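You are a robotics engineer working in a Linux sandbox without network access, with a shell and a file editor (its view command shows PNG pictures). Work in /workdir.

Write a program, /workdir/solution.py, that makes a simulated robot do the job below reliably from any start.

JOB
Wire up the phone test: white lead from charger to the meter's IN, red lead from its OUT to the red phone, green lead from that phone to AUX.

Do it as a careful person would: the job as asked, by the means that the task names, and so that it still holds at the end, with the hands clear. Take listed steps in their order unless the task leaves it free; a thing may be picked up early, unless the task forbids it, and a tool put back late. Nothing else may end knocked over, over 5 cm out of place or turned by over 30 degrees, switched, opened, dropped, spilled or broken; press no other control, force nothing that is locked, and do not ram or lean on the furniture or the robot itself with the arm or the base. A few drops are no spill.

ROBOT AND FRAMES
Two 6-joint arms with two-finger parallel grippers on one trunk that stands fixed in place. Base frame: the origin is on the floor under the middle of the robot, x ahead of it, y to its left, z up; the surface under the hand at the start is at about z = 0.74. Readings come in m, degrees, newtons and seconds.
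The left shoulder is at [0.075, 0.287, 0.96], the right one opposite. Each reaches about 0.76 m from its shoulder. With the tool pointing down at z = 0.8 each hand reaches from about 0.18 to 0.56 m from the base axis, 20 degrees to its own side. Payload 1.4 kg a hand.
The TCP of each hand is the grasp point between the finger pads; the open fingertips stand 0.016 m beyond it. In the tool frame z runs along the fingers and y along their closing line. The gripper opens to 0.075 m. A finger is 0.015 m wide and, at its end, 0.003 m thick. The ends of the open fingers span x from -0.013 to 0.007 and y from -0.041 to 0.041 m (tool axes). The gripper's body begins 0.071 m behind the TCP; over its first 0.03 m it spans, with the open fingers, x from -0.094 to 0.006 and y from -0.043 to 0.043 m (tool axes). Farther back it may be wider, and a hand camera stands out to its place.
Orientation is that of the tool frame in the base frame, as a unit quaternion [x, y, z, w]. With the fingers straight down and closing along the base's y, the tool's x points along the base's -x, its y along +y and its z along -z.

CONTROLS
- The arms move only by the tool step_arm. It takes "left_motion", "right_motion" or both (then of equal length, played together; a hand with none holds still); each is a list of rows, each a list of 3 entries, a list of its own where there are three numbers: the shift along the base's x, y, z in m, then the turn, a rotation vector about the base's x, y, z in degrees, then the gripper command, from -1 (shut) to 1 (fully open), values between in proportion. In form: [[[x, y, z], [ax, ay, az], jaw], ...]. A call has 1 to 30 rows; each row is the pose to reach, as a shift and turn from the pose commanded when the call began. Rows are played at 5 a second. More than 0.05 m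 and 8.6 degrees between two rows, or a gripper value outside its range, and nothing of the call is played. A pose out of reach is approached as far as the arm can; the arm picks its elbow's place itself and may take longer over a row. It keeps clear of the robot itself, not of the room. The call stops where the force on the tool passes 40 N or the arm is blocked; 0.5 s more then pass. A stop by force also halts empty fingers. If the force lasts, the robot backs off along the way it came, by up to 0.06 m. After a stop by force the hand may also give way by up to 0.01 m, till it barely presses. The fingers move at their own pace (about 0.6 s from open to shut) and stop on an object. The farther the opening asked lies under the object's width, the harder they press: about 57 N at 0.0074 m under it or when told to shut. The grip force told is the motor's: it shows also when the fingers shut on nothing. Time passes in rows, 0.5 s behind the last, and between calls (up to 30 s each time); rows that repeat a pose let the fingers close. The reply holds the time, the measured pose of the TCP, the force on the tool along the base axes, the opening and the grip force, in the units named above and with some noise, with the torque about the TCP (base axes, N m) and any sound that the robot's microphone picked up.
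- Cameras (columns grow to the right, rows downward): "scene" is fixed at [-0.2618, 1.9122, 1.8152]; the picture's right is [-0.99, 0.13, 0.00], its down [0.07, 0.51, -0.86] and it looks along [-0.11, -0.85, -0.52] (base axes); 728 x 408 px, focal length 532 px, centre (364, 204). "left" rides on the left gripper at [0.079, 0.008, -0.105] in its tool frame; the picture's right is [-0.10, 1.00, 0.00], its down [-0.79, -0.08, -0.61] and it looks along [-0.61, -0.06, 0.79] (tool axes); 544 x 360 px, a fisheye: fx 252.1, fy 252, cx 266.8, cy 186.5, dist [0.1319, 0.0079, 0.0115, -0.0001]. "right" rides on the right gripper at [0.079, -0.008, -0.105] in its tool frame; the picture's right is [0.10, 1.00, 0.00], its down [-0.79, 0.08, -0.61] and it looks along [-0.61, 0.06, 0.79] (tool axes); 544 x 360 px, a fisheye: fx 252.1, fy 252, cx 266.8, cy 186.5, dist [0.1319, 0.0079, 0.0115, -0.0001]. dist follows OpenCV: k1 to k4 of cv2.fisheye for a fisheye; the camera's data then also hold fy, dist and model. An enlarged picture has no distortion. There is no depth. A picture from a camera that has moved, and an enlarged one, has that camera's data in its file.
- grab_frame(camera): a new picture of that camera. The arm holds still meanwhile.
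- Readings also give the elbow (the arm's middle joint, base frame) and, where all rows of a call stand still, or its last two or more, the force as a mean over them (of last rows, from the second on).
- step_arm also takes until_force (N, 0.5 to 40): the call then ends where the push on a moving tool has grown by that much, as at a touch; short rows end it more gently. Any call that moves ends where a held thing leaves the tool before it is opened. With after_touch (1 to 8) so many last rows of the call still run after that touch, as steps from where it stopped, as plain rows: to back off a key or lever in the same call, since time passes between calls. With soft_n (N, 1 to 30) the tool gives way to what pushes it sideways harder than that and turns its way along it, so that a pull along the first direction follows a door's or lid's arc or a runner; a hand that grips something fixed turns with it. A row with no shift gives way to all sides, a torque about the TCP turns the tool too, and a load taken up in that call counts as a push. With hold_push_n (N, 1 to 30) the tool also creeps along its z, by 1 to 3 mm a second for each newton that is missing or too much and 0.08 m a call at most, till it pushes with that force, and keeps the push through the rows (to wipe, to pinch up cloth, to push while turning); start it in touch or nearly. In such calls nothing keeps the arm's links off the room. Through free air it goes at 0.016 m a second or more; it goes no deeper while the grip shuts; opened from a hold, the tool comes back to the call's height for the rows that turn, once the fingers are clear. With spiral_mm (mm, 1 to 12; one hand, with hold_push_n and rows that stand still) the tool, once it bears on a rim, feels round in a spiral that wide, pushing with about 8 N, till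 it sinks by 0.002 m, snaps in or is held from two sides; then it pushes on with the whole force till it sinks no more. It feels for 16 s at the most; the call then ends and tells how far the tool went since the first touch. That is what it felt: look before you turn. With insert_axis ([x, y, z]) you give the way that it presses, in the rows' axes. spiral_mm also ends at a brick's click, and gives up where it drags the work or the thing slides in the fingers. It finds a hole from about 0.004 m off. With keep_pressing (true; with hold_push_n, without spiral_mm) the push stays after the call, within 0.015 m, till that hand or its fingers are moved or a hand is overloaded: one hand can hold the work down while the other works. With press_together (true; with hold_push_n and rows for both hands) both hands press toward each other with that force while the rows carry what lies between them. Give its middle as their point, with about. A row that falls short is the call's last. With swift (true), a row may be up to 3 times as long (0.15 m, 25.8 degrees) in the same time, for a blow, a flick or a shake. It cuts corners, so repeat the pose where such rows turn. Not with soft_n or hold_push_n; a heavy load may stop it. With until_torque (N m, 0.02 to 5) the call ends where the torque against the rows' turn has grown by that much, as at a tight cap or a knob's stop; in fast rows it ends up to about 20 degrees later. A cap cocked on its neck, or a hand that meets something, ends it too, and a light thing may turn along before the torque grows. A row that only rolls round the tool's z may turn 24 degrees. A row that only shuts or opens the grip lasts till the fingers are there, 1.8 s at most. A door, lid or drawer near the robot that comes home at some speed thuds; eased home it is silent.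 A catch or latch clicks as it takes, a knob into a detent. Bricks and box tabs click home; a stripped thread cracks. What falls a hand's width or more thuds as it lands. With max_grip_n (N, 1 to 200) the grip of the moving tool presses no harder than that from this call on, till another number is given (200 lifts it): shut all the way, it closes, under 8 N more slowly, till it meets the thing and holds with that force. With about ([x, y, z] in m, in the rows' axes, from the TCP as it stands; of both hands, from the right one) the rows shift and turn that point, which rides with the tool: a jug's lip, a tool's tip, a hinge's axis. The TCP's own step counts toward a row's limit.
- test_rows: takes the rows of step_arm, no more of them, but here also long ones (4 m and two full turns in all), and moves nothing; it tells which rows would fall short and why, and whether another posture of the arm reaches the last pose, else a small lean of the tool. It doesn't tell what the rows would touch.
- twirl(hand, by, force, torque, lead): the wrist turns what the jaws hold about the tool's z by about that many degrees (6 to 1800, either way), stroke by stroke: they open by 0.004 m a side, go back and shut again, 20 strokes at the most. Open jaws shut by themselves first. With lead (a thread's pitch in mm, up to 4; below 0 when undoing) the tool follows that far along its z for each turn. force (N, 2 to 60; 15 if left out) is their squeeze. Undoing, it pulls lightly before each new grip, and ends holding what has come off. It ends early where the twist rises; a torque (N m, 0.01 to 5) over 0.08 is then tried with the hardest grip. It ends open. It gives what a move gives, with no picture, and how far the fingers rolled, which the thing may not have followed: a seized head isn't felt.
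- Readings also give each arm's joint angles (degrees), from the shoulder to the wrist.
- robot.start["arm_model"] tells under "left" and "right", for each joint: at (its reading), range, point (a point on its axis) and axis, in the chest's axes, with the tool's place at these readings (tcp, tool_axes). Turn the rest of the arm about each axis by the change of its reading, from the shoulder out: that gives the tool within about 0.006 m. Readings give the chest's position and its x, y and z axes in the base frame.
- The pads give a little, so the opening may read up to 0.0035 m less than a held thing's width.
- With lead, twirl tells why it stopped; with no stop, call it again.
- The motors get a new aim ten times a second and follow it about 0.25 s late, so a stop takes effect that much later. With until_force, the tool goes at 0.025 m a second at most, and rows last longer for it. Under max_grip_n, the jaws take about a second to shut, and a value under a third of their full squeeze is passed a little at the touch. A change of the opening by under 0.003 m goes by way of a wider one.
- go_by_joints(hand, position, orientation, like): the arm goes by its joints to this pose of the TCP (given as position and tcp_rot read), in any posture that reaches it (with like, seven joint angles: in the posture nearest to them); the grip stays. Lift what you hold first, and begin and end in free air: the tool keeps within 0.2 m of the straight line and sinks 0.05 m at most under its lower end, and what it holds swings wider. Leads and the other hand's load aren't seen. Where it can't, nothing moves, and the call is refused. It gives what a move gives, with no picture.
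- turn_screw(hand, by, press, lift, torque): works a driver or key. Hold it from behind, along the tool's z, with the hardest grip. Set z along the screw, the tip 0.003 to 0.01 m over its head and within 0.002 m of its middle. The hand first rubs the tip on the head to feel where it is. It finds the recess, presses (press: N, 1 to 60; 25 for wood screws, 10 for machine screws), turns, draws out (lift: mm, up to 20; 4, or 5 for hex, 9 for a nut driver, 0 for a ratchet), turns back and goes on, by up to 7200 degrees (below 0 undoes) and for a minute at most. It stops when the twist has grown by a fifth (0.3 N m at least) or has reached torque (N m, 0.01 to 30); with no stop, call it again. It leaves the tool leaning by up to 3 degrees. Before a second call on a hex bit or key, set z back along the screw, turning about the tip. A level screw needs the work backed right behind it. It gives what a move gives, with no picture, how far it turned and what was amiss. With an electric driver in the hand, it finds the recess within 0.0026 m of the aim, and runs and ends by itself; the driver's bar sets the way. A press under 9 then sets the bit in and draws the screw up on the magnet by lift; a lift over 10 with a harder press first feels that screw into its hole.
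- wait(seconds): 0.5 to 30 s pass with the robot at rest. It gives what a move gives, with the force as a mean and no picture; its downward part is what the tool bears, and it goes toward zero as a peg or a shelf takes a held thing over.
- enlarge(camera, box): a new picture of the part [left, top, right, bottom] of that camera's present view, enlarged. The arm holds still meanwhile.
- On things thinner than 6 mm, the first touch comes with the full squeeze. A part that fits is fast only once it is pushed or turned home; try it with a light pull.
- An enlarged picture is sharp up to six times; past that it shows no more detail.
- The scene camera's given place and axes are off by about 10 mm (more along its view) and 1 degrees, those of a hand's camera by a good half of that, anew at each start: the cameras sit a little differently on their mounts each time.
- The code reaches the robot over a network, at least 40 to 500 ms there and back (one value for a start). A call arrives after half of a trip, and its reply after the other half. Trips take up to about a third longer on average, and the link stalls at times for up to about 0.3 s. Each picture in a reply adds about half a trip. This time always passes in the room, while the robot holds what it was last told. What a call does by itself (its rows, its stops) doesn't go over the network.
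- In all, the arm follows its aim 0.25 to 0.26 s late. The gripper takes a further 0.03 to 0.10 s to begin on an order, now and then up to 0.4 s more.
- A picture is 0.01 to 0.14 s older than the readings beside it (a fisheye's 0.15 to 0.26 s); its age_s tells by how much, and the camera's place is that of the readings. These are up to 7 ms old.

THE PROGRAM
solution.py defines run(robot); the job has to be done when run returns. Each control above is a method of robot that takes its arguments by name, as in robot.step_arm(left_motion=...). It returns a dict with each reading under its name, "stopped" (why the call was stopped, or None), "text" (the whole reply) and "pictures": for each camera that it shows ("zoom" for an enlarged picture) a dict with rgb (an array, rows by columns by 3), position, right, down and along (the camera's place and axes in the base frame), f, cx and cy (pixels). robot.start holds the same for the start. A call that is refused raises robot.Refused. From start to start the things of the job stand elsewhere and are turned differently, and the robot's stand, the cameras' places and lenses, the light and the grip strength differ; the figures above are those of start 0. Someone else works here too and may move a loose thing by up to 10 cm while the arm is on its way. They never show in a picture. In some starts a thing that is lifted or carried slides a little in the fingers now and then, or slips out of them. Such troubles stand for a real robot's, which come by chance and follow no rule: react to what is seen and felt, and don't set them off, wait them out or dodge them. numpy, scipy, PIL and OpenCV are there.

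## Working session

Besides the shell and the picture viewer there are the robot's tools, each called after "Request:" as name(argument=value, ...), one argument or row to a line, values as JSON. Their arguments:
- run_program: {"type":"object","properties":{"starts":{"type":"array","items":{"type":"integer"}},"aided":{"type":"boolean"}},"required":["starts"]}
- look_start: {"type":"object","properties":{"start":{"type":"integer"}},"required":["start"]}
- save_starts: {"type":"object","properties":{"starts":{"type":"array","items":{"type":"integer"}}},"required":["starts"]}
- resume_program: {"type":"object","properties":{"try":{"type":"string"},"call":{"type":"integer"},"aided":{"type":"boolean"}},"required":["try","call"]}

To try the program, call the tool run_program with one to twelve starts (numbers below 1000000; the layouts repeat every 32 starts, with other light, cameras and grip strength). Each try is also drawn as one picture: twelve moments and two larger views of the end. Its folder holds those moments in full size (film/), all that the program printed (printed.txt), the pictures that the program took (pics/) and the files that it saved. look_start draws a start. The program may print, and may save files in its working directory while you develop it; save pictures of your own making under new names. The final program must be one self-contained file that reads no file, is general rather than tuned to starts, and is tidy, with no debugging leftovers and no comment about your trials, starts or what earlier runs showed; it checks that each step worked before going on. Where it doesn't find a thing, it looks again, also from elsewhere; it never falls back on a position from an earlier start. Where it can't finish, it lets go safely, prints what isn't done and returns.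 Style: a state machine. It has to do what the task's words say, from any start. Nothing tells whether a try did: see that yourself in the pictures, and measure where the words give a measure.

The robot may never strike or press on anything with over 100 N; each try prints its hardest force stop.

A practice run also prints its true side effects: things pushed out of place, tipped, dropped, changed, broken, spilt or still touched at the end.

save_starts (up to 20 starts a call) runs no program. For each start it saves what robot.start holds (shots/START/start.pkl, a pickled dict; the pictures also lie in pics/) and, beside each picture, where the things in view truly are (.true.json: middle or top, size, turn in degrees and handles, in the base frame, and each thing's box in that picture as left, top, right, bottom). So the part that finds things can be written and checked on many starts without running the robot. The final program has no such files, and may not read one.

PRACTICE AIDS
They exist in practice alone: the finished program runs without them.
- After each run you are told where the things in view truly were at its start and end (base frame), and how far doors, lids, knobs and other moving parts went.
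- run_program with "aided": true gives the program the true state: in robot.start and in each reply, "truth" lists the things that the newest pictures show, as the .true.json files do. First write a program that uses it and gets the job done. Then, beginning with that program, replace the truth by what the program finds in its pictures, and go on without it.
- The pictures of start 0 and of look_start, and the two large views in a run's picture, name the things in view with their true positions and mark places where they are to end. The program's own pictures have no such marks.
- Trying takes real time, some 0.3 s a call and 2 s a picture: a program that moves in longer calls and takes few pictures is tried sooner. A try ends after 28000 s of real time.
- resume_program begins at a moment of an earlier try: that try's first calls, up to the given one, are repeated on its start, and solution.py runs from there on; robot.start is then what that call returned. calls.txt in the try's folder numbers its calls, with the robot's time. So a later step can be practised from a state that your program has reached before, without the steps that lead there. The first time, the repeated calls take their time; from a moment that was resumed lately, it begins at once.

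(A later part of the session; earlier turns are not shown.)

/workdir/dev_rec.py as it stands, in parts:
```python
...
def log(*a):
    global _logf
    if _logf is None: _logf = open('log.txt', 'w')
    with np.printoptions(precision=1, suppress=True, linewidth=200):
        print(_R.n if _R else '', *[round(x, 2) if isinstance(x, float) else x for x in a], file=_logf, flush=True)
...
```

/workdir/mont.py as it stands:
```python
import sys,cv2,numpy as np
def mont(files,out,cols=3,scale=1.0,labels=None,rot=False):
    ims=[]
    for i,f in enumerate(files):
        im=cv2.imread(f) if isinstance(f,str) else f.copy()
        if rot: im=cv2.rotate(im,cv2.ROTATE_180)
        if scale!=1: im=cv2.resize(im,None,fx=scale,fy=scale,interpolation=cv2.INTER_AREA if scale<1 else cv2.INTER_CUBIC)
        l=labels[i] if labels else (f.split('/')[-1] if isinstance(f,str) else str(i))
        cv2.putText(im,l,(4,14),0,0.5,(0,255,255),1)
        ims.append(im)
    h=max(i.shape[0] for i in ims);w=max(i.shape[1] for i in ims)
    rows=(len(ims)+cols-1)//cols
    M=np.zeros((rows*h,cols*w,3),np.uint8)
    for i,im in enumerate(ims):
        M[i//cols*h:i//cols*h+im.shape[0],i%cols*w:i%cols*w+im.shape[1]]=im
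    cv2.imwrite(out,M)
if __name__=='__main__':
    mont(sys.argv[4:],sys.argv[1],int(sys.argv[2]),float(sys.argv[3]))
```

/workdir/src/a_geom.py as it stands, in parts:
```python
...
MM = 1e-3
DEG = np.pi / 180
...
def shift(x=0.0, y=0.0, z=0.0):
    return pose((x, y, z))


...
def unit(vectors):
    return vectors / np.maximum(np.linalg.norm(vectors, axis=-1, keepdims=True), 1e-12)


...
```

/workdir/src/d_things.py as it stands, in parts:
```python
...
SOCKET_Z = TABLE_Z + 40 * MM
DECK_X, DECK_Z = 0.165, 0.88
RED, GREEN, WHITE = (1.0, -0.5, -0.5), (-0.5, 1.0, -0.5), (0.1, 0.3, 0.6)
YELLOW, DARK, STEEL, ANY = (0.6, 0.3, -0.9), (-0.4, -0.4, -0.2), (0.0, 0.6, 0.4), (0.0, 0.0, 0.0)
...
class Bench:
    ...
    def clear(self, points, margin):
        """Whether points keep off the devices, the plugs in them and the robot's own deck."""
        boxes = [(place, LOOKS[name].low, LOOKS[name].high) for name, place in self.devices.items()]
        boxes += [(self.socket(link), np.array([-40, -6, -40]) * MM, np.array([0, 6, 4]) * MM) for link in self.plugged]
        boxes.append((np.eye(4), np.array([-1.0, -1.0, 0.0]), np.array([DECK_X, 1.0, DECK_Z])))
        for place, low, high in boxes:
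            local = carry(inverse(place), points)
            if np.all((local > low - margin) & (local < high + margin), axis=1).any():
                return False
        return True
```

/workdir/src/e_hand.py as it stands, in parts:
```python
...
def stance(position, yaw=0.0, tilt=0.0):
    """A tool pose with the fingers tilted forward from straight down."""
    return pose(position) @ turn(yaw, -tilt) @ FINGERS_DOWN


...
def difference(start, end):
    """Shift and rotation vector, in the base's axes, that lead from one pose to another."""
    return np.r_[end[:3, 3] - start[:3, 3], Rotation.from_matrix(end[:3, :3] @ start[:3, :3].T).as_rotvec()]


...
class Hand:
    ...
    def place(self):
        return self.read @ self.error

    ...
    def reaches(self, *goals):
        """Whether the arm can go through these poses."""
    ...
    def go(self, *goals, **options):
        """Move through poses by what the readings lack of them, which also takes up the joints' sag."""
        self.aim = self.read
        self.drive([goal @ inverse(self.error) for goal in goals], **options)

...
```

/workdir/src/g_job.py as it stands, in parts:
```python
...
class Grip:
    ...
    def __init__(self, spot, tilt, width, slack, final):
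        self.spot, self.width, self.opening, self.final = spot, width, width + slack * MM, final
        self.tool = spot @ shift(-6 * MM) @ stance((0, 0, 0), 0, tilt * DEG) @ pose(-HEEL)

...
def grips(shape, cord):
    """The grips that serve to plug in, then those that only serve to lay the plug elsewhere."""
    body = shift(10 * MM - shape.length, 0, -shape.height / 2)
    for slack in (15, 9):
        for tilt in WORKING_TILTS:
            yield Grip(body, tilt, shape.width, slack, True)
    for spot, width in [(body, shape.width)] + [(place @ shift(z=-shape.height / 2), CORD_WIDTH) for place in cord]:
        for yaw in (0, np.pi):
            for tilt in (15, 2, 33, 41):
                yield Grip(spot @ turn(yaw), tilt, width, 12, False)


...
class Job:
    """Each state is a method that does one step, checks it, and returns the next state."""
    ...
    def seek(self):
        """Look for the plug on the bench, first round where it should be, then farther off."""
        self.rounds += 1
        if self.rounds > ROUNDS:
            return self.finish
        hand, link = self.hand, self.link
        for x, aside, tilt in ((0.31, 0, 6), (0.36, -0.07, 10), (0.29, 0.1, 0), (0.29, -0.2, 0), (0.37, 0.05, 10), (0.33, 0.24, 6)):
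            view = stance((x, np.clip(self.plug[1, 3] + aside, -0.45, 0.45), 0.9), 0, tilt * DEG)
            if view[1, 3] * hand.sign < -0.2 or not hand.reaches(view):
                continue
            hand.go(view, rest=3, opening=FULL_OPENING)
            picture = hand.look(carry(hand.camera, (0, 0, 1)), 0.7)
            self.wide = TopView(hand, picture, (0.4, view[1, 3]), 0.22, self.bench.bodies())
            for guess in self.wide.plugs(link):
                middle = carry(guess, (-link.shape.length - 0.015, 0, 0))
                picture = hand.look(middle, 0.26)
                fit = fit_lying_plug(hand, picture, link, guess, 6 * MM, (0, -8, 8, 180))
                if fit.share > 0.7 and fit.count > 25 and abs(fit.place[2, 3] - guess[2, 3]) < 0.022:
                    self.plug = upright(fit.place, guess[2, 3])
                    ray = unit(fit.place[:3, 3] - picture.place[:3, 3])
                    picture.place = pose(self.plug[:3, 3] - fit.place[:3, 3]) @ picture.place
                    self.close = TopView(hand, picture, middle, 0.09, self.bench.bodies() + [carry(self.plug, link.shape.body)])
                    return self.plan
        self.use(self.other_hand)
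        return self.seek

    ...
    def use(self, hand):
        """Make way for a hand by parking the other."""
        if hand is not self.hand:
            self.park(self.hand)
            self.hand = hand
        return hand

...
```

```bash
    def other_hand(self):
        return self.hands[self.hand is self.hands[0]]

    def nearer_hand(self, y):
        return self.hands[int(y < 0)]

    def use(self, hand):
        """Make way for a hand by parking the other."""
        if hand is not self.hand:
            self.park(self.hand)
            self.hand = hand
        return hand

    def park(self, hand):
        above = shift(z=max(0, 0.9 - hand.place[2, 3])) @ hand.place
        hand.go(above, stance((0.30, hand.sign * 0.38, 1.0), 0, 15 * DEG), step=0.04, rest=1)

    def rise(self):
        hand = self.hand
        hand.go(shift(z=max(0, 0.87 - hand.place[2, 3])) @ hand.place, step=0.02, rest=0)

    def check_hold(self):
        if not self.grip.fits(self.hand.width):
            raise Setback("the plug has left the fingers")

    def spot_plug(self, radius):
        """See the lying plug again from close by, and take the hand's height from it."""
        hand, link = self.hand, self.link
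        middle = carry(self.plug, (-link.shape.length / 2, 0, 0))
        picture = hand.look(middle, (radius + 0.022) / np.linalg.norm(middle - hand.camera[:3, 3]))
        fit = fit_lying_plug(hand, picture, link, self.plug, radius, (0, -5, 5))
        if fit.share < 0.65 or fit.count < 20:
            return False
        self.plug = upright(fit.place, self.plug[2, 3])
        hand.anchor(inverse(picture.place) @ fit.place, pose(self.plug[:3, 3], fit.place[:3, :3]))
        return True

    def hidden(self, points):
        """Which points of the camera's frame lie behind the fingers, the held plug or a seated one."""
        hand, camera = self.hand, inverse(self.hand.camera)
        plugs = [(link.shape, camera @ self.bench.socket(link)) for link in self.bench.plugged]
        if hand.opening == 0:
            plugs.append((self.link.shape, inverse(hand.mount) @ self.held))
        return np.any([hand.hides(points)] + [covers(part, place, points, 0.005) for shape, place in plugs
                                              for part in (shape.body, shape.sleeve, shape.cord)], axis=0)

    def sight(self, radius):
        """Anchor the hand on the device that it is working at."""
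        name = self.link.device
        for widened in (radius, radius + 0.02):
            if track_device(self.hand, LOOKS[name], self.bench.devices[name], widened, self.hidden) is not None:
                return
        raise Setback(f"the {name} is not where it was")

    def poised(self, depth):
        """The tool's pose with the plug square to the socket and its tip on the line of sight to it."""
        tip = self.held @ shift(self.link.shape.reach)
        camera = (inverse(tip) @ self.hand.mount)[:3, 3]
        return self.socket @ pose(camera * depth / camera[0] + AIM_OFFSETS[self.pushes % len(AIM_OFFSETS)]) @ inverse(tip)

    def miss(self):
        """How deep the tip is, and how far off the line of sight."""
        depth = self.tip[0, 3]
        wanted = inverse(self.socket) @ self.poised(depth) @ self.held @ shift(self.link.shape.reach)
        return depth, np.linalg.norm(wanted[:3, 3] - self.tip[:3, 3])

    def creep(self, goal):
        """Work the tip forward to a depth in steps small enough for the joints' friction, or till it is held up."""
        depths = []
        for _ in range(25):
            depth, off = self.miss()
            left = goal - depth
            if left < 0.5 * MM and (off < 0.35 * MM or goal > 0):
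                return
            step = 0.6 * difference(self.hand.place, self.poised(min(depth, goal + 1.5 * MM)))
            if left >= 0.5 * MM and off < 0.7 * MM + 0.4 * max(0, -depth - 2.5 * MM):
                depths.append(depth)
                if goal > 0 and len(depths) > 4 and depth - depths[-5] < 0.6 * MM:
                    return
                step += difference(self.poised(depth), self.poised(depth + np.clip(0.3 * left, 0.7 * MM, 2.5 * MM)))
            self.hand.nudge(step)
            log("   creep", np.array(self.miss()) * 1e3, pv(self.tip), self.hand.force)


def run(robot):
    Job(robot).run()
E
cat > build.sh <<'E'
#!/bin/bash
cd /workdir; cat src/[a-g]_*.py "$@" dev_rec.py > solution.py
E
python - <<'E'
s=open('/workdir/dev_rec.py').read()
s=s.replace("            _pk.dump((name, kw, out), s.f); s.f.flush()\n","""            lean = dict(out)
            if out.get('pictures'): lean['pictures'] = {k: {a: b for a, b in v.items() if a != 'rgb'} for k, v in out['pictures'].items()}
            _pk.dump((name, kw, lean), s.f); s.f.flush()
""")
open('/workdir/dev_rec.py','w').write(s)
s=open('/workdir/replay.py').read()
s=s.replace("class Done(","import glob\npngs=sorted((p for p in glob.glob(f'runs/{run}/pics/*.png') if not os.path.basename(p).startswith('000_')),key=lambda p:int(os.path.basename(p).split('_')[0]))\nclass Done(")
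s=s.replace("            return out\n","""            for v in out.get('pictures',{}).values():
                if 'rgb' not in v: v['rgb']=cv2.imread(pngs.pop(0))[:,:,::-1]
            return out
""")
s=s.replace("    if R.n not in want: return\n","""    if R.n not in want: return
    if name=='top':
        F=p.fields; im=np.dstack([F[G['WHITE']],np.maximum(F[G['WHITE']],F[G['GREEN']]),np.maximum(F[G['WHITE']],F[G['RED']])])
        im=cv2.resize((im*200).astype(np.uint8),None,fx=3,fy=3)
        for T in [place]+outline: cv2.circle(im,tuple(int(v) for v in ((T[:2,3]-p.grid[0,0,:2])[::-1]*3e3+1)),2,(255,0,255),-1)
        ims.append(cv2.rotate(im,cv2.ROTATE_180)); labs.append(f'{R.n} top'); return
""")
open('/workdir/replay.py','w').write(s)
E
./build.sh && python -c "
import ast;ast.parse(open('solution.py').read())" && python -m pyflakes solution.py 2>/dev/null; python - <<'E'
from dev import *
import time
r=recs('015_start2'); 
class R: start=r[0][2]; Refused=Exception
def log(*a): pass
j=Job(R); b=j.bench
for n,x,y in (('charger',.475,.333),('meter',.475,.19),('phone',.475,-.008),('speaker',.477,-.17)): b.devices[n]=pose((x,y,SOCKET_Z))
for l in LINKS:
    for g in list(grips(l.shape,[]))[:3]:
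        P=carry(b.socket(l)@g.tool,hand_points(l.shape.width-1.5*MM))
        print(l.name,[b.clear(P,m*MM) for m in (0,2,4,6,8)], (b.socket(l)@g.tool)[:3,3], j.nearer_hand(b.socket(l)[1,3]).reaches(b.socket(l)@g.tool))
    b.plugged.append(l)
for x in np.arange(0.25,0.48,0.02):
  for yaw in (-35,0):
    plug=pose((x,0.3,0.7445))@turn(yaw*DEG); b.plugged=[]
    cord=[shift(-0.038-0.005*k) for k in range(1,20)]
    t=time.time()
    for g in grips(WIDE,cord):
        goal=plug@g.tool
        if b.clear(carry(goal,hand_points(g.opening)),7*MM) and j.hands[0].reaches(shift(z=.08)@goal,goal): print(round(x,2),yaw,g.final,pv(g.spot)[[0,3]],pv(g.tool)[4].round(),round(time.time()-t,2)); break
    else: print(x,yaw,'none')
E
```

```text
the white lead's wide plug in the charger [True, True, True, True, False] [0.45 0.33 0.79] True
the white lead's wide plug in the charger [True, True, True, True, True] [0.45 0.33 0.79] True
the white lead's wide plug in the charger [True, True, True, False, False] [0.45 0.33 0.79] True
the white lead's small plug in the meter's IN [True, True, True, True, False] [0.45 0.19 0.79] True
the white lead's small plug in the meter's IN [True, True, True, True, True] [0.45 0.19 0.79] True
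the white lead's small plug in the meter's IN [True, True, False, False, False] [0.45 0.19 0.79] True
the red lead's wide plug in the meter's OUT [True, True, True, True, False] [0.45 0.14 0.79] True
the red lead's wide plug in the meter's OUT [True, True, True, True, True] [0.45 0.14 0.79] True
the red lead's wide plug in the meter's OUT [True, True, True, False, False] [0.45 0.14 0.79] True
the red lead's small plug in the red phone [True, True, True, True, True] [ 0.45 -0.01  0.79] True
the red lead's small plug in the red phone [True, True, True, True, True] [ 0.45 -0.01  0.79] True
the red lead's small plug in the red phone [True, True, True, True, True] [ 0.45 -0.01  0.79] True
the green lead's jack plug in the red phone [True, True, True, True, True] [ 0.45 -0.04  0.79] True
the green lead's jack plug in the red phone [True, True, True, True, True] [ 0.45 -0.04  0.79] True
the green lead's jack plug in the red phone [True, True, True, True, True] [ 0.45 -0.04  0.79] True
the green lead's jack plug in AUX [True, True, False, False, False] [ 0.45 -0.17  0.79] True
the green lead's jack plug in AUX [True, True, True, True, True] [ 0.45 -0.17  0.79] True
the green lead's jack plug in AUX [True, False, False, False, False] [ 0.45 -0.17  0.79] True
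0.25 -35 none
0.25 0 none
0.27 -35 none
0.27 0 none
0.29000000000000004 -35 none
0.29000000000000004 0 none
0.31 -35 False [-18.   0.] 2.0 0.02
0.31000000000000005 0 none
0.33 -35 False [-18.   0.] 15.0 0.03
0.33 0 False [-18.   0.] 2.0 0.03
0.35 -35 True [-18.   0.] 33.0 0.01
0.35 0 False [-18.   0.] 15.0 0.03
0.37 -35 True [-18.   0.] 33.0 0.01
0.37 0 True [-18.   0.] 33.0 0.01
0.39 -35 True [-18.   0.] 33.0 0.01
0.39 0 True [-18.   0.] 33.0 0.01
0.41 -35 True [-18.   0.] 33.0 0.01
0.41 0 True [-18.   0.] 33.0 0.01
0.43 -35 True [-18.   0.] 33.0 0.01
0.43 0 True [-18.   0.] 33.0 0.01
0.45 -35 True [-18.   0.] 33.0 0.01
0.45 0 True [-18.   0.] 33.0 0.01
0.47 -35 False [-43.   0.] 33.0 0.02
0.47 0 True [-18.   0.] 40.0 0.01
```

```bash
cd /workdir && cat x_q.py | head -40; cat runs/012_start0/log.txt 2>/dev/null | head -30 | cut -c1-250; cat runs/012_start0/printed.txt | head -30 | cut -c1-250
```

```text
def run(robot):
    import pickle
    hand = Hand(robot, "left")
    hand.go(stance((0.41, 0.15, 0.9), 0, 30 * DEG), stance((0.41, 0.15, 0.80), 0, 30 * DEG), rest=3)
    out = []
    for d, n in (([0, 0, 0, 0, 0, 0], 10), ([0.00025, 0, 0, 0, 0, 0], 50), ([0, 0, 0.00025, 0, 0, 0], 40), ([0, -0.00025, 0, 0, 0, 0], 40), ([0, 0, 0, 0, 0.07 * DEG, 0], 40)):
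        rows = []
        for k in range(n):
            hand.drive([moved(hand.aim, np.array(d))], rest=1)
            rows.append((hand.aim, hand.read))
        out.append(rows)
    pickle.dump(out, open("q.pkl", "wb"))
0 ['stopped', 'text', 't', 'left_position', 'left_tcp_rot', 'left_ft_force', 'left_mean force', 'left_torque', 'left_width', 'left_finger_force', 'left_joint angles', 'left_elbow', 'right_position', 'right_tcp_rot', 'right_ft_force', 'right_mean forc
```

View /workdir/runs/015_start2/film/11_865s.png

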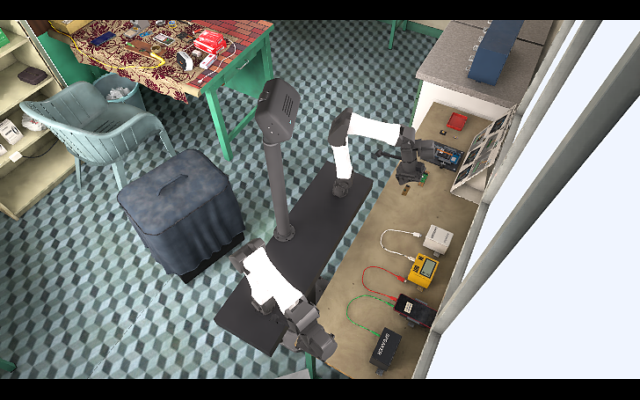

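```bash
cd /workdir && cat > x_deck.py <<'E'


def run(robot):
    job = Job(robot); hand = job.use(job.hands[0])
    hand.go(stance((0.38, 0.15, 0.85)), rest=3)
    for y in (0.0, 0.15, 0.3):
        for tilt in (-25, -15, -8, 0, 6, 15, 33):
            for z in (0.757, 0.80, 0.84):
                xs = np.arange(0.36, 0.19, -0.01)
                ch = [difference(hand.read, stance((x, y, z), 0, tilt * DEG)) for x in xs]
                r = robot.test_rows(left_motion=[[c[:3].tolist(), np.degrees(c[3:]).tolist(), 1] for c in ch])
                ok = [x for x in xs if hand.reaches(stance((x, y, z), 0, tilt * DEG))]
                log(y, tilt, z, 'ik', min(ok, default=0), max(ok, default=0), r["text"][:200].replace("\n", " "))
E
./build.sh x_deck.py
```

```text
(no output)
```

Request:
run_program(
  starts=[0],
)

```text
start 0: the program ran to its end; ended at 14 s after 65 calls; force stops 0; side effects: none; picture: runs/016_start0/film.png
truly, at the start (base frame, m): white lead middle [0.38, 0.304, 0.742]; white wide plug middle [0.497, 0.314, 0.744], turned -113.0 degrees; white small plug middle [0.441, 0.213, 0.744], turned -113.0 degrees; red lead middle [0.276, -0.009, 0.742]; red wide plug middle [0.36, 0.076, 0.744], turned -73.0 degrees; red small plug middle [0.382, -0.042, 0.744], turned -74.0 degrees; green lead middle [0.287, -0.127, 0.742]; green jack plug middle [0.406, -0.099, 0.744], turned -105.0 degrees; green jack plug middle [0.362, -0.211, 0.744], turned -105.0 degrees; burnt charging board middle [0.3, 0.44, 0.743], turned -90.0 degrees
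truly, at the end (base frame, m): white lead middle [0.38, 0.304, 0.742]; white wide plug middle [0.497, 0.314, 0.744], turned -113.0 degrees; white small plug middle [0.441, 0.213, 0.744], turned -113.0 degrees; red lead middle [0.276, -0.009, 0.742]; red wide plug middle [0.36, 0.076, 0.744], turned -73.0 degrees; red small plug middle [0.382, -0.042, 0.744], turned -74.0 degrees; green lead middle [0.287, -0.127, 0.742]; green jack plug middle [0.406, -0.099, 0.744], turned -105.0 degrees; green jack plug middle [0.362, -0.211, 0.744], turned -105.0 degrees; burnt charging board middle [0.3, 0.44, 0.743], turned -90.0 degrees; board rest middle [0.35, 0.55, 0.744], turned -90.0 degrees; new charging board middle [0.35, 0.55, 0.751], turned -90.0 degrees
```

```bash
cd /workdir && head -1 runs/016_start0/log.txt | cut -c1-300;  sed -n '8,22p' runs/016_start0/log.txt | cut -c1-260
```

```text
3 0.0 -25 0.76 ik 0.2 0.35 every row is in reach
10 0.0 -8 0.8 ik 0.2 0.36 every row is in reach
11 0.0 -8 0.84 ik 0.2 0.36 every row is in reach
12 0.0 0 0.76 ik 0.2 0.36 every row is in reach
13 0.0 0 0.8 ik 0.2 0.36 every row is in reach
14 0.0 0 0.84 ik 0.2 0.36 every row is in reach
15 0.0 6 0.76 ik 0.2 0.36 left hand would fall short: row 11, 12, 13, 14, 15, 16, 17 (row 11: the arm would meet the robot's body; short by 0.009 m and 0.0 degrees; no clear posture reaches the last pose from here; it does wit
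16 0.0 6 0.8 ik 0.2 0.36 every row is in reach
17 0.0 6 0.84 ik 0.2 0.36 every row is in reach
18 0.0 15 0.76 ik 0.2 0.36 left hand would fall short: row 8, 9, 10, 11, 12, 13, 14, 15, 16, 17 (row 8: the arm would meet the robot's body; short by 0.005 m and 0.0 degrees; no clear posture reaches the last pose from here; it
19 0.0 15 0.8 ik 0.2 0.36 every row is in reach
20 0.0 15 0.84 ik 0.2 0.36 every row is in reach
21 0.0 33 0.76 ik 0.2 0.36 left hand would fall short: row 6, 7, 8, 9, 10, 11, 12, 13, 14, 15, 16, 17 (row 6: the arm would meet the robot's body; short by 0.006 m and 0.0 degrees; no clear posture reaches the last pose from he
22 0.0 33 0.8 ik 0.2 0.36 left hand would fall short: row 6, 7, 8, 9, 10, 11, 12, 13, 14, 15, 16, 17 (row 6: the arm would meet the robot's body; short by 0.006 m and 0.0 degrees; no clear posture reaches the last pose from he
23 0.0 33 0.84 ik 0.2 0.36 every row is in reach
24 0.15 -25 0.76 ik 0.2 0.36 every row is in reach
```

```bash
cd /workdir && python - <<'E'
import re
for l in open('runs/016_start0/log.txt'):
    a=l.split(); m=re.search(r'short: row (\d+)',l)
    if m or a[5]!='0.2' or float(a[6])<0.36: print(a[1:7], round(0.36-0.01*(int(m.group(1))-1),2) if m else '', re.search(r'\(row \d+: ([^;]*)',l).group(1)[-22:] if m else '')
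E
```

```text
['0.0', '-25', '0.76', 'ik', '0.2', '0.35']  
['0.0', '-25', '0.8', 'ik', '0.2', '0.33'] 0.36 (1 is at the shoulder)
['0.0', '-25', '0.84', 'ik', '0.2', '0.31'] 0.36 (1 is at the shoulder)
['0.0', '6', '0.76', 'ik', '0.2', '0.36'] 0.26  meet the robot's body
['0.0', '15', '0.76', 'ik', '0.2', '0.36'] 0.29  meet the robot's body
['0.0', '33', '0.76', 'ik', '0.2', '0.36'] 0.31  meet the robot's body
['0.0', '33', '0.8', 'ik', '0.2', '0.36'] 0.31  meet the robot's body
['0.15', '6', '0.76', 'ik', '0.2', '0.36'] 0.26  meet the robot's body
['0.15', '15', '0.76', 'ik', '0.2', '0.36'] 0.29  meet the robot's body
['0.15', '33', '0.76', 'ik', '0.2', '0.36'] 0.31  meet the robot's body
['0.15', '33', '0.8', 'ik', '0.2', '0.36'] 0.31  meet the robot's body
['0.3', '-8', '0.8', 'ik', '0.2', '0.36'] 0.2  meet the robot's body
['0.3', '-8', '0.84', 'ik', '0.2', '0.36'] 0.2  meet the robot's body
['0.3', '0', '0.76', 'ik', '0.2', '0.36'] 0.2  meet the robot's body
['0.3', '0', '0.8', 'ik', '0.2', '0.36'] 0.21  meet the robot's body
['0.3', '0', '0.84', 'ik', '0.2', '0.36'] 0.22  meet the robot's body
['0.3', '6', '0.76', 'ik', '0.2', '0.36'] 0.26  meet the robot's body
['0.3', '6', '0.8', 'ik', '0.2', '0.36'] 0.21  meet the robot's body
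['0.3', '6', '0.84', 'ik', '0.2', '0.36'] 0.23  meet the robot's body
['0.3', '15', '0.76', 'ik', '0.2', '0.36'] 0.29  meet the robot's body
['0.3', '15', '0.8', 'ik', '0.2', '0.36'] 0.23  meet the robot's body
['0.3', '15', '0.84', 'ik', '0.2', '0.36'] 0.24  meet the robot's body
['0.3', '33', '0.76', 'ik', '0.27', '0.36'] 0.31  meet the robot's body
['0.3', '33', '0.8', 'ik', '0.25', '0.36'] 0.31  meet the robot's body
['0.3', '33', '0.84', 'ik', '0.2', '0.36'] 0.25  meet the robot's body
```

```bash
cd /workdir && python - <<'E'
s=open('src/d_things.py').read()
s=s.replace("DECK_X, DECK_Z = 0.165, 0.88\n","DECK_X, DECK_Z, SHOULDER_X = 0.158, 0.845, 0.11\n")
s=s.replace("        boxes.append((np.eye(4), np.array([-1.0, -1.0, 0.0]), np.array([DECK_X, 1.0, DECK_Z])))\n","        boxes += [(np.eye(4), -np.ones(3), np.array(high)) for high in ((DECK_X, 1, DECK_Z), (SHOULDER_X, 1, 1))]\n")
s=s.replace("the robot's own deck","the robot's own deck and shoulders")
open('src/d_things.py','w').write(s)
s=open('src/g_job.py').read()
s=s.replace("for tilt in (15, 2, 33, 41):","for tilt in (15, 2, -10, 33, 41):")
s=s.replace("        self.tool = spot @ shift(-6 * MM) @ stance","        toe = max(0, -11 * MM * np.sin(tilt * DEG))\n        self.tool = spot @ shift(-6 * MM, 0, toe) @ stance")
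s=s.replace("                    ray = unit(fit.place[:3, 3] - picture.place[:3, 3])\n","")
open('src/g_job.py','w').write(s)
E
./build.sh
```

```text
(no output)
```

Request:
run_program(
  starts=[2,3,6,16],
)

```text
start 2: the program ran to its end; ended at 481 s after 315 calls; force stops 1, the hardest at 47 N; side effects: none; picture: runs/017_start2/film.png
truly, at the start (base frame, m): white lead middle [0.338, 0.306, 0.742]; white wide plug middle [0.385, 0.414, 0.744], turned -52.0 degrees; white small plug middle [0.446, 0.316, 0.744], turned -52.0 degrees; red lead middle [0.336, 0.112, 0.742]; red wide plug middle [0.455, 0.106, 0.744], turned -122.0 degrees; red small plug middle [0.38, 0.011, 0.744], turned -122.0 degrees; green lead middle [0.326, -0.074, 0.742]; green jack plug middle [0.442, -0.037, 0.744], turned -101.0 degrees; green jack plug middle [0.408, -0.153, 0.744], turned -101.0 degrees; burnt charging board middle [0.3, 0.54, 0.743], turned -90.0 degrees
truly, at the end (base frame, m): white lead middle [0.349, 0.368, 0.749]; white wide plug middle [0.46, 0.331, 0.778], turned -94.0 degrees; white small plug middle [0.404, 0.367, 0.744], turned -66.0 degrees; red lead middle [0.336, 0.112, 0.742]; red wide plug middle [0.455, 0.106, 0.744], turned -122.0 degrees; red small plug middle [0.38, 0.011, 0.744], turned -122.0 degrees; green lead middle [0.326, -0.074, 0.742]; green jack plug middle [0.442, -0.037, 0.744], turned -101.0 degrees; green jack plug middle [0.408, -0.153, 0.744], turned -101.0 degrees; burnt charging board middle [0.3, 0.54, 0.743], turned -90.0 degrees; board rest middle [0.35, 0.65, 0.744], turned -90.0 degrees; new charging board middle [0.35, 0.65, 0.751], turned -90.0 degrees
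Not done: the white lead's small plug in the meter's IN; the red lead's wide plug in the meter's OUT; the red lead's small plug in the red phone; the green lead's jack plug in the red phone; the green lead's jack plug in AUX

start 3: the program ran to its end; ended at 693 s after 391 calls; force stops 0; side effects: none; picture: runs/017_start3/film.png
truly, at the start (base frame, m): white lead middle [0.314, 0.166, 0.743]; white wide plug middle [0.428, 0.195, 0.745], turned -105.0 degrees; white small plug middle [0.387, 0.085, 0.744], turned -104.0 degrees; red lead middle [0.401, 0.153, 0.742]; red wide plug middle [0.5, 0.219, 0.744], turned -85.0 degrees; red small plug middle [0.498, 0.098, 0.744], turned -86.0 degrees; green lead middle [0.336, -0.148, 0.742]; green jack plug middle [0.458, -0.149, 0.744], turned -119.0 degrees; green jack plug middle [0.39, -0.248, 0.744], turned -119.0 degrees; burnt charging board middle [0.35, 0.49, 0.743], turned -90.0 degrees
truly, at the end (base frame, m): white lead middle [0.404, 0.217, 0.745]; white wide plug middle [0.471, 0.261, 0.744], turned 163.0 degrees; white small plug middle [0.406, 0.174, 0.749], turned -35.0 degrees; red lead middle [0.437, 0.152, 0.749]; red wide plug middle [0.559, 0.23, 0.744], turned -79.0 degrees; red small plug middle [0.499, 0.095, 0.744], turned -69.0 degrees; green lead middle [0.336, -0.148, 0.742]; green jack plug middle [0.458, -0.149, 0.744], turned -119.0 degrees; green jack plug middle [0.39, -0.248, 0.744], turned -119.0 degrees; burnt charging board middle [0.35, 0.49, 0.743], turned -90.0 degrees; board rest middle [0.4, 0.6, 0.744], turned -90.0 degrees; new charging board middle [0.4, 0.6, 0.751], turned -90.0 degrees
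Not done: the white lead's small plug in the meter's IN; the red lead's wide plug in the meter's OUT; the red lead's small plug in the red phone; the green lead's jack plug in the red phone; the green lead's jack plug in AUX

start 6: the program ran to its end; ended at 1099 s after 870 calls; force stops 0; side effects: none; picture: runs/017_start6/film.png
truly, at the start (base frame, m): white lead middle [0.321, 0.162, 0.742]; white wide plug middle [0.439, 0.161, 0.744], turned -119.0 degrees; white small plug middle [0.372, 0.066, 0.744], turned -119.0 degrees; red lead middle [0.356, -0.022, 0.742]; red wide plug middle [0.451, 0.05, 0.744], turned -82.0 degrees; red small plug middle [0.455, -0.07, 0.744], turned -82.0 degrees; green lead middle [0.213, -0.255, 0.741]; green jack plug middle [0.287, -0.158, 0.744], turned -66.0 degrees; green jack plug middle [0.325, -0.272, 0.744], turned -66.0 degrees; burnt charging board middle [0.3, 0.39, 0.743], turned -90.0 degrees; new charging board middle [0.35, 0.5, 0.751], turned -90.0 degrees; board rest middle [0.35, 0.5, 0.744], turned -90.0 degrees; phone leaflet middle [0.566, 0.69, 0.882], turned -90.0 degrees
truly, at the end (base frame, m): white lead middle [0.371, 0.09, 0.761]; white wide plug middle [0.461, 0.18, 0.78], turned -90.0 degrees; white small plug middle [0.459, 0.035, 0.779], turned -83.0 degrees; red lead middle [0.381, -0.057, 0.759]; red wide plug middle [0.461, -0.017, 0.78], turned -90.0 degrees; red small plug middle [0.461, -0.161, 0.78], turned -90.0 degrees; green lead middle [0.366, -0.255, 0.76]; green jack plug middle [0.464, -0.19, 0.78], turned -90.0 degrees; green jack plug middle [0.464, -0.32, 0.779], turned -90.0 degrees; burnt charging board middle [0.3, 0.39, 0.743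], turned -90.0 degrees; new charging board middle [0.35, 0.5, 0.751], turned -90.0 degrees; board rest middle [0.35, 0.5, 0.744], turned -90.0 degrees; phone leaflet middle [0.566, 0.69, 0.882], turned -90.0 degrees
All three leads are plugged in.

start 16: the program ran to its end; ended at 1005 s after 831 calls; force stops 0; side effects: none; picture: runs/017_start16/film.png
truly, at the start (base frame, m): white lead middle [0.306, 0.266, 0.742]; white wide plug middle [0.424, 0.259, 0.744], turned -122.0 degrees; white small plug middle [0.353, 0.168, 0.744], turned -122.0 degrees; red lead middle [0.345, 0.099, 0.742]; red wide plug middle [0.455, 0.154, 0.744], turned -96.0 degrees; red small plug middle [0.431, 0.036, 0.744], turned -96.0 degrees; green lead middle [0.434, -0.028, 0.742]; green jack plug middle [0.553, 0.006, 0.744], turned -104.0 degrees; green jack plug middle [0.512, -0.107, 0.744], turned -104.0 degrees; burnt charging board middle [0.35, 0.49, 0.743], turned -90.0 degrees
truly, at the end (base frame, m): white lead middle [0.423, 0.189, 0.761]; white wide plug middle [0.511, 0.28, 0.78], turned -90.0 degrees; white small plug middle [0.511, 0.137, 0.78], turned -90.0 degrees; red lead middle [0.43, 0.041, 0.76]; red wide plug middle [0.511, 0.083, 0.78], turned -90.0 degrees; red small plug middle [0.511, -0.061, 0.78], turned -90.0 degrees; green lead middle [0.436, -0.04, 0.742]; green jack plug middle [0.553, 0.006, 0.745], turned -97.0 degrees; green jack plug middle [0.519, -0.08, 0.745], turned -79.0 degrees; burnt charging board middle [0.35, 0.49, 0.743], turned -90.0 degrees; board rest middle [0.4, 0.6, 0.744], turned -90.0 degrees; new charging board middle [0.4, 0.6, 0.751], turned -90.0 degrees
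Not done: the green lead's jack plug in the red phone; the green lead's jack plug in AUX
```

```bash
cd /workdir; cat > lg.sh <<'E'
#!/bin/bash
# lg.sh run [from to]: brief log
awk -v a=${2:-0} -v b=${3:-99999} '$1>=a && $1<=b' runs/$1/log.txt | grep -vE '^[0-9]+   |^[0-9]+ [A-Z_]+$|aligned' | sed -E 's/ +/ /g; s/\[ /[/g; s/ \]/]/g' | cut -c1-150
E
cat > lf.sh <<'E'
#!/bin/bash
awk -v a=${2:-0} -v b=${3:-99999} '$1>=a && $1<=b' runs/$1/log.txt | sed -E 's/ +/ /g; s/\[ /[/g; s/ \]/]/g' | cut -c1-170
E
chmod +x lg.sh lf.sh; ./lg.sh 017_start6
```

```text
4 mount [3.8 -2.1 9.9 -0.5 0.1 -0.]
8 mount [3.1 4.3 -10.6 0.3 -0. 0.]
10 device charger
10 device meter
10 device phone
11 device speaker
15 device phone
16 device charger
16 device meter
19 device charger
20 device meter
21 devices [461.5 185.9 780. 2.2] [467.2 42.3 780. 2.3] [473.4 -146.5 780. 2.4] [480.2 -305.2 780. 2.5]
21 LINK the white lead's wide plug in the charger
25 grip True True 31.0 [-18. 0. -4.5 0. 0. 0.] 33.0
35 TABLE wide plug [-0.9 -0.7 1.6] [-4. 2.3 5.8]
36 width 15.0
39 held 0.64 34 [0.7 0.6 -1.5 0.3 13.1 -1.2] 14.9
41 held 0.68 36 [0.4 0.6 -1.4 0.3 13. -1.2] 14.9
43 held 0.79 57 [0.6 0.1 -0.8 0.3 -1. -1.5] 14.9
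151 touch [1. 0.5 -0.9 -0.1 -0.1 0.1] [-6.6 1.2 7.4]
155 at12 [7.9 -0. 0.7 -0. -0.1 0.6]
160 PUSHED the white lead's wide plug in the charger 12 snap [8.3 -0.1 -0.1 -0.2 0.3 0.3] 9.1
163 LINK the white lead's small plug in the meter's IN
166 grip True True 27.4 [-15.7 0. -4. 0. 0. 0.] 33.0
179 TABLE small plug [-0.1 0.9 -0.8] [-5.2 3.6 7.8]
180 width 11.2
183 held 0.83 42 [0.9 0.1 0. 0.3 -0.8 0.2] 11.2
269 touch [-0.7 -0. -0.3 -0. 0.2 -0.1] [-7.9 1.6 13.4]
273 at12 [4.8 -0.1 0.8 -0. -0.1 0.1]
278 PUSHED the white lead's small plug in the meter's IN 12 snap [4.9 -0.2 -0.5 -0.3 0.3 -0.] 6.5
282 LINK the red lead's wide plug in the meter's OUT
290 grip True False 16.0 [-98. -0.9 -4.5 -0. 0. 0.] 15.0
299 TABLE wide plug [0.5 0.2 3.4] [0.7 1.3 10.1]
300 width 0.2
305 grip False False 16.0 [-43. -0. -4.5 0. 0. 0.] 33.0
321 TABLE wide plug [1.1 0.2 1.1] [-3.3 -0.4 7.8]
322 width 0.3
327 grip True False 16.0 [-43. 0.2 -4.5 -2.5 0. 0.] 15.0
336 TABLE wide plug [0.7 -0.4 4.2] [0.3 2.9 7.2]
337 width 1.6
338 lay [395.7 91.6 744.5 0. 0. 0.]
345 grip True True 31.0 [-18. 0. -4.5 0. 0. 0.] 33.0
356 TABLE wide plug [-0.4 -0.6 0.7] [-2.4 -1.8 7.]
357 width 14.8
360 held 1.0 62 [-0.8 0.2 -1.5 0.6 1.2 0.7] 14.6
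429 touch [-1.4 0.2 0.1 0. 0.3 -0.1] [-3.1 -1.7 -0.9]
433 at12 [3.7 0.5 0.8 -0.4 0.3 -0.1]
439 PUSHED the red lead's wide plug in the meter's OUT 15 snap [8.7 0.5 0.7 0.2 0.3 -0.3] 9.1
442 LINK the red lead's small plug in the red phone
451 grip True True 27.4 [-15.7 0. -4. 0. 0. 0.] 33.0
464 TABLE small plug [0.3 0. -0.4] [-1.2 -0.2 6.5]
465 width 11.4
468 held 0.79 26 [0.4 0.1 -1.4 -0. 12.3 -0.] 11.4
468 lay [400.9 -67.7 744. 0. 0. 0.]
475 grip True True 27.4 [-15.7 0. -4. 0. 0. 0.] 33.0
489 TABLE small plug [-0.4 0.1 -0.6] [-1.6 -1.1 6.8]
490 width 11.2
493 held 0.99 48 [-1.1 -0. -0.6 0.2 0.4 0.1] 11.2
556 touch [0.1 -0.5 -0.3 -0.2 0.5 0.1] [-4.2 -1. 0.6]
560 at12 [6. 0.2 0.3 0.1 0.4 -0.6]
565 PUSHED the red lead's small plug in the red phone 12 snap [6.5 0.2 0.2 0.1 0.5 -0.5] 6.5
568 LINK the green lead's jack plug in the red phone
571 grip True False 20.8 [-15.6 0. -4.4 0. 0. 0.] 2.0
585 TABLE jack plug [-0.5 -0.2 -1.8] [-0.1 -0.7 6.3]
586 width 8.2
587 lay [388.1 -147.1 744.4 0. 0. 0.]
594 grip True True 23.8 [-15.6 0. -4.4 0. 0. 0.] 33.0
605 TABLE jack plug [-0.7 0. -0.8] [-3.8 -1.7 5.6]
606 width 7.4
609 held 1.0 23 [-0.1 -0.1 -0.3 0.1 1.2 -0.] 7.4
729 touch [0.5 -0.6 -0.9 -0.2 -0.1 0.] [-1.5 -0.6 3.]
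733 at12 [10.3 -0.2 1. -0.3 -0.3 -0.5]
739 PUSHED the green lead's jack plug in the red phone 15 snap [12.6 -0.3 -0.2 0.3 0.3 -0.4] 14.0
742 LINK the green lead's jack plug in AUX
745 grip True True 23.8 [-15.6 0. -4.4 0. 0. 0.] 29.0
758 TABLE jack plug [0.8 0.2 0.6] [-2.1 -1.1 8.8]
759 width 7.4
762 held 1.0 32 [-0.8 -0.2 -0.8 -0.3 0.7 -0.] 7.4
847 touch [1.2 0. -0.3 -0. -0.1 -0.1] [-6.8 -0.7 4.]
851 at12 [11.3 -0.2 1.4 0. -0.3 0.]
856 PUSHED the green lead's jack plug in AUX 12 snap [11.5 -0.2 0.8 0. 0.2 -0.2] 14.0
861 OUT the green lead's jack plug in AUX
863 OUT the red lead's small plug in the red phone
863 OUT the green lead's jack plug in the red phone
866 OUT the white lead's small plug in the meter's IN
```

```bash
cd /workdir && ./lf.sh 017_start6 183 282 | cut -c1-110; ./lf.sh 017_start6 857 900;  python replay.py 017_start6 39 43 183 468 861 863 866 868
```

```text
183 held 0.83 42 [0.9 0.1 0. 0.3 -0.8 0.2] 11.2
183 ALIGN
185 device 0.99 347 [-2.7 6.5 3.3 -0.1 -1.1 1.2]
187 device 0.99 637 [0.6 -0.4 -2.4 -0. 0. -0.2]
188 creep [-17.3 0.9] [-17.3 0.5 6.7 0.1 -0.4 0.1] [-3.6 2.5 1.4]
189 creep [-12.4 2.8] [-12.4 2.8 6.7 -0.2 -0.6 0.3] [-3.1 3. 0.7]
190 creep [-8.9 2.4] [-8.9 0.5 5.7 0. -0.7 0.2] [-3. 2.4 0.3]
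191 creep [-7.1 2.3] [-7.1 1.7 4.6 0.2 -0.7 0.1] [-2.8 2. 0.7]
192 creep [-6. 1.5] [-6. 0. 3.7 0.1 -0.2 -0.4] [-2.3 2.6 1.]
193 creep [-6.2 1.4] [-6.2 0.1 3.6 -0. -0.2 -0.3] [1.3 -0.7 0.5]
194 creep [-7.3 1.4] [-7.3 -0.7 2.2 -0.2 0.1 -0.] [-3. 2.2 1.]
195 creep [-6.5 0.4] [-6.5 0.1 2.3 -0. 0.1 0.] [-3.6 2.4 -0.5]
196 creep [-6.5 0.5] [-6.5 0. 2.3 -0. 0.1 0.] [-3. 2. 0.2]
197 creep [-6.4 0.5] [-6.4 0. 2.3 -0. 0.1 0.] [-2.8 2.8 0.1]
198 creep [-6.4 0.5] [-6.4 0. 2.3 -0. 0.1 0.] [-1.6 1.9 0.6]
199 creep [-6.3 0.3] [-6.3 0.2 2.4 -0. 0.1 0.] [-0.3 0.2 0.8]
200 device 0.99 643 [-0.8 -0.3 0.3 0.1 0.1 -0.]
200 aligned [-5.7 0.7] [-5.7 0.9 2.7 -0.1 0.1 0.]
201 creep [-5. 1.] [-5. 1.4 1.8 -0.2 0.1 0.1] [-2. 1.8 0.7]
202 creep [-6.5 1.7] [-6.5 1.5 1. -0.3 0.2 0.3] [0.2 0.2 1.2]
203 creep [-5.7 1.3] [-5.7 0.3 0.8 -0.3 0.2 0.3] [-2.8 3.8 0.7]
204 creep [-4.9 0.8] [-4.9 1.1 1.5 -0.1 0.1 0.1] [-2.2 1.9 0.1]
205 creep [-5.1 0.8] [-5.1 1. 1.4 -0.1 0.1 0.1] [1.1 -0.5 1.]
206 creep [-4.5 0.5] [-4.5 0.6 1.3 -0.1 0.1 0.1] [-4.1 2.9 1.2]
207 creep [-4.3 0.9] [-4.3 -0.6 1.9 -0.2 -0.2 0.] [-3. 2.6 -0.1]
208 creep [-4.2 0.5] [-4.2 -0.1 1.8 -0.1 -0. -0.] [0. -0.3 1.1]
209 creep [-4.2 0.5] [-4.2 -0.1 1.7 -0.1 -0. -0.] [-0.8 -0.6 1.5]
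210 creep [-3.5 0.5] [-3.5 0.6 1.6 0. -0. 0.1] [0. -0.6 0.8]
211 creep [-3.8 0.2] [-3.8 0.5 1.4 -0.1 -0. 0.1] [-2.3 0.7 0.7]
212 device 0.99 646 [0.3 -0.4 -0.1 0. 0. -0.1]
212 aligned [-4.1 0.9] [-4.1 1. 2.2 -0. 0. 0.]
213 creep [-4.3 0.7] [-4.3 0.8 1. -0.1 -0.1 0.2] [-1.3 1.2 1.6]
214 creep [-4.2 0.7] [-4.2 0.9 1.1 0.1 -0.1 -0.] [1. -0.8 0.1]
215 creep [-4.5 0.6] [-4.5 0.7 1.2 0.1 -0.1 -0.] [1.8 -2.4 0.4]
216 creep [-4. 0.8] [-4. 1.1 1.1 0.2 -0.1 0.1] [-1. -0.4 -0.2]
217 creep [-3.3 0.5] [-3.3 0.3 1.7 0.1 0.1 -0.2] [-3. 1.5 0.2]
218 creep [-3.3 0.5] [-3.3 0.3 1.7 0.1 0.1 -0.2] [-2.2 1.8 0.]
219 creep [-3.3 1.3] [-3.3 -0.6 2.2 0. -0. -0.2] [-2.7 3.4 1.6]
220 creep [-4. 0.3] [-4. 0. 1.3 -0.1 0.1 -0.1] [0.3 -0.1 1.]
221 device 0.99 645 [-0.5 -0.2 -0.2 -0.1 -0. 0.]
221 aligned [-3.6 0.6] [-3.6 0.5 1.9 0.1 0.1 -0.2]
222 creep [-3.9 0.4] [-3.9 -0.1 1.3 -0. 0.1 -0.1] [-2. 1.6 0.8]
223 creep [-3.9 0.5] [-3.9 -0.2 1.3 -0. 0.1 -0.1] [-1.8 2.1 0.9]
224 creep [-3.5 1.1] [-3.5 -0.7 0.9 0. 0.2 -0.] [-4.5 3.3 0.7]
225 creep [-3.2 0.6] [-3.2 -0.3 1. 0. 0.2 -0.] [-2. 2.5 0.4]
226 creep [-3.4 0.7] [-3.4 -0.3 0.8 -0. -0. -0.2] [2. -1.6 0.9]
227 creep [-3.3 0.7] [-3.3 -0.3 0.7 -0. -0. -0.2] [-0.9 0.9 1.8]
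228 creep [-3.4 0.7] [-3.4 -0.4 1. -0. -0.2 -0.2] [2.8 -2.3 0.9]
229 creep [-3.2 1.5] [-3.2 -0.4 2.5 0. 0.1 -0.] [-3.3 3. 0.8]
230 creep [-3.1 1.4] [-3.1 -0.3 2.4 0. 0.1 -0.] [-2.2 2.5 0.2]
231 creep [-2.5 1.2] [-2.5 1.4 0.8 0.1 0.3 0.1] [-3. 2. 1.3]
232 creep [-2.8 0.6] [-2.8 0.8 0.8 -0. 0.3 0.1] [-1.9 2.5 1.1]
233 creep [-5. 2.4] [-5. 1. -0.5 -0.1 0.3 0.3] [0.9 0.2 -0.1]
234 creep [-4.9 2.4] [-4.9 1.3 -0.4 -0.1 0.3 0.4] [1.1 -2. 0.]
235 creep [-5.1 1.8] [-5.1 0.8 0.1 -0.1 0. 0.5] [2.7 -1.9 -2.]
236 creep [-5.1 1.9] [-5.1 2.3 1.7 0.1 -0.2 0.2] [3.3 -2.3 -2.]
237 creep [-5.9 1.1] [-5.9 1.2 1.3 0.1 -0.2 0.2] [-1.1 1. -0.8]
238 creep [-5.5 0.7] [-5.5 1.1 1.8 -0. -0.2 0.2] [-0.9 0.6 -1.5]
239 creep [-1.9 3.6] [-1.9 -0.3 4.2 0.2 -0.5 -0.1] [-2.4 2.6 -0.6]
240 creep [-2.2 2.9] [-2.2 0.6 3.7 0.2 -0.4 -0.1] [1. -0.4 1.7]
241 creep [-2.2 0.7] [-2.2 -0.2 1.5 0.1 -0.1 -0.2] [-3.7 2.3 0.5]
242 creep [-2.1 0.8] [-2.1 -0.2 1.5 0.1 -0.1 -0.2] [-4. 2. 2.]
243 creep [-2. 0.6] [-2. 0. 1.3 0.1 0.1 -0.1] [-4.2 1.2 2.9]
244 creep [-1.9 0.7] [-1.9 0. 1.4 0.1 0.1 -0.3] [-4. 1.9 2.4]
245 creep [-2.4 0.7] [-2.4 -0.4 1.2 -0. -0. -0.1] [0.2 -0.8 5.3]
246 creep [-2.5 0.7] [-2.5 -0.4 1. -0.2 -0.2 -0.2] [0.9 -1.1 5.1]
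247 device 0.99 636 [-0. 0.1 -0.5 -0. 0.1 -0.]
247 aligned [-2.3 1.1] [-2.3 -0.1 1.9 -0.1 -0.2 -0.4]
248 creep [-1.8 1.] [-1.8 -0.5 1.4 0. -0.1 -0.1] [-4.5 4.3 3.7]
249 creep [-2.2 1.3] [-2.2 -0.9 1.6 -0.1 -0.1 -0.2] [-3.5 1.9 3.5]
250 creep [-1.6 1.3] [-1.6 -0.4 1.7 0. -0.1 -0.1] [-0.4 -0.3 3.9]
251 creep [-1.9 1.6] [-1.9 -0.9 1.8 -0.1 0. -0.1] [-4.2 3.9 2.8]
252 creep [-2.1 1.2] [-2.1 -0.8 1.4 -0.2 0. 0.1] [-1.8 0.3 5.4]
253 creep [-2. 0.9] [-2. -0.6 1.2 -0. 0. 0.] [-0.9 0.6 6.9]
254 creep [-2. 0.9] [-2. -0.6 1.2 -0. -0.1 0.] [-2. -0.5 6.3]
255 creep [-1.7 0.2] [-1.7 0.1 0.8 -0. -0.4 0.1] [-1. -1.2 7.6]
256 device 0.99 628 [0.2 0.7 -0.2 0.1 0. 0.1]
256 aligned [-1.9 1.1] [-1.9 -0.4 1.6 -0. -0.4 -0.1]
257 creep [-1.9 0.8] [-1.9 -0.6 1. -0.1 -0.4 0.] [-0.5 -1.5 7.2]
258 creep [-1.7 0.7] [-1.7 -0.3 1.2 -0.1 -0.6 -0.2] [-0.4 -3.4 5.7]
259 creep [-1.6 0.9] [-1.6 -0.3 1.4 -0. -0.1 -0.2] [-4.7 1.9 3.3]
260 creep [-1.7 0.9] [-1.7 -0.5 1.2 -0.1 0.1 -0.] [-4.9 2.4 5.2]
261 creep [-1.7 0.8] [-1.7 -0.5 1.1 -0.1 0.1 0.1] [-5. 2.5 5.7]
262 creep [-1.8 0.7] [-1.8 -0.3 1.2 -0.1 0.1 0.1] [-1.1 -2. 6.]
263 creep [-1.8 0.4] [-1.8 -0.2 0.9 -0.1 0.1 -0.] [-1.2 -0.5 8.3]
264 creep [-1.4 0.2] [-1.4 0.1 0.3 0.1 0.2 0.] [-7.4 1.9 9.6]
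265 creep [-1.1 0.1] [-1.1 0. 0.4 -0. 0.2 -0.1] [-5.1 0.1 9.3]
266 creep [-1. 0.1] [-1. 0. 0.3 -0. 0.2 -0.1] [-6.2 0.3 9.8]
267 creep [-0.7 0.4] [-0.7 0.3 -0. 0.1 0.2 -0.1] [-7.8 1.4 11.8]
268 creep [-0.6 0.4] [-0.6 0.3 -0. 0.1 0.2 -0.1] [-7.4 0.9 10.7]
269 creep [-0.7 0.6] [-0.7 -0. -0.3 -0. 0.2 -0.1] [-7.9 1.6 13.4]
269 touch [-0.7 -0. -0.3 -0. 0.2 -0.1] [-7.9 1.6 13.4]
269 PUSH
270 press 5 0.0 [1.7 -0.7 0.5 0.1 -0.1 -0.1] [-8. -0.1 9.1] 
271 press 9 2.37 [4.9 -0.6 0.6 0.2 -0.5 -0.2] [-15.1 2. 9.3] 
272 press 13 5.58 [8.8 -1.3 1.4 0.3 -0.8 -0.2] [-18.2 1.5 6.] snap
273 device 0.99 652 [4.1 -1. 1.2 0.4 -0.5 -0.4]
273 at12 [4.8 -0.1 0.8 -0. -0.1 0.1]
274 press 6.0 9.56 [3.2 0.8 -0.8 -0.3 1. 0.5] [-13.4 0.8 10.8] snap
275 press 0 8.0 [1.5 1.5 -2.3 -0.6 1.2 0.7] [-6.7 -1.5 14.1] snap
276 press -3 6.43 [0.4 1. -3. -0.7 1.1 0.7] [-1.9 -1.1 12.6] snap
277 press 0 5.3 [0.9 0.5 -2.7 -0.6 0.9 0.5] [-5.1 0.9 10.4] snap
278 device 0.99 652 [-4. 1.1 -1.6 -0.3 0.5 0.5]
278 PUSHED the white lead's small plug in the meter's IN 12 snap [4.9 -0.2 -0.5 -0.3 0.3 -0.] 6.5
278 RELEASE
281 CHOOSE
282 LINK the red lead's wide plug in the meter's OUT
282 SEEK
859 CHOOSE
859 INSPECT
861 device 0.88 561 [-7. 4. 5.6 -0. 0.4 0.7]
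861 seat 0.47 26 [1.6 0. 0. 0.2 -0. -0.]
861 OUT the green lead's jack plug in AUX
863 device 0.75 411 [-7.1 10.3 7.3 -0.2 1.2 2.]
863 seat 0.46 30 [1.8 0.3 0.1 -0.6 0.2 0.]
863 OUT the red lead's small plug in the red phone
863 seat 0.15 9 [-0.2 0. -0. -0.1 -0. 0.]
863 OUT the green lead's jack plug in the red phone
866 device 0.9 575 [3.1 6.6 4.8 -0. -0.5 0.3]
866 seat 0.3 23 [-0.5 -0. -0. 0.2 0. -0.]
866 OUT the white lead's small plug in the meter's IN
866 seat 0.94 78 [-0.1 0.2 0. -0. 0.7 -0.]
868 device 0.93 450 [0.7 -7.4 -4.8 -0.1 1. -0.8]
868 seat 0.89 78 [-0.3 -0.2 0.1 0.1 0.1 0.3]
868 FINISH
```

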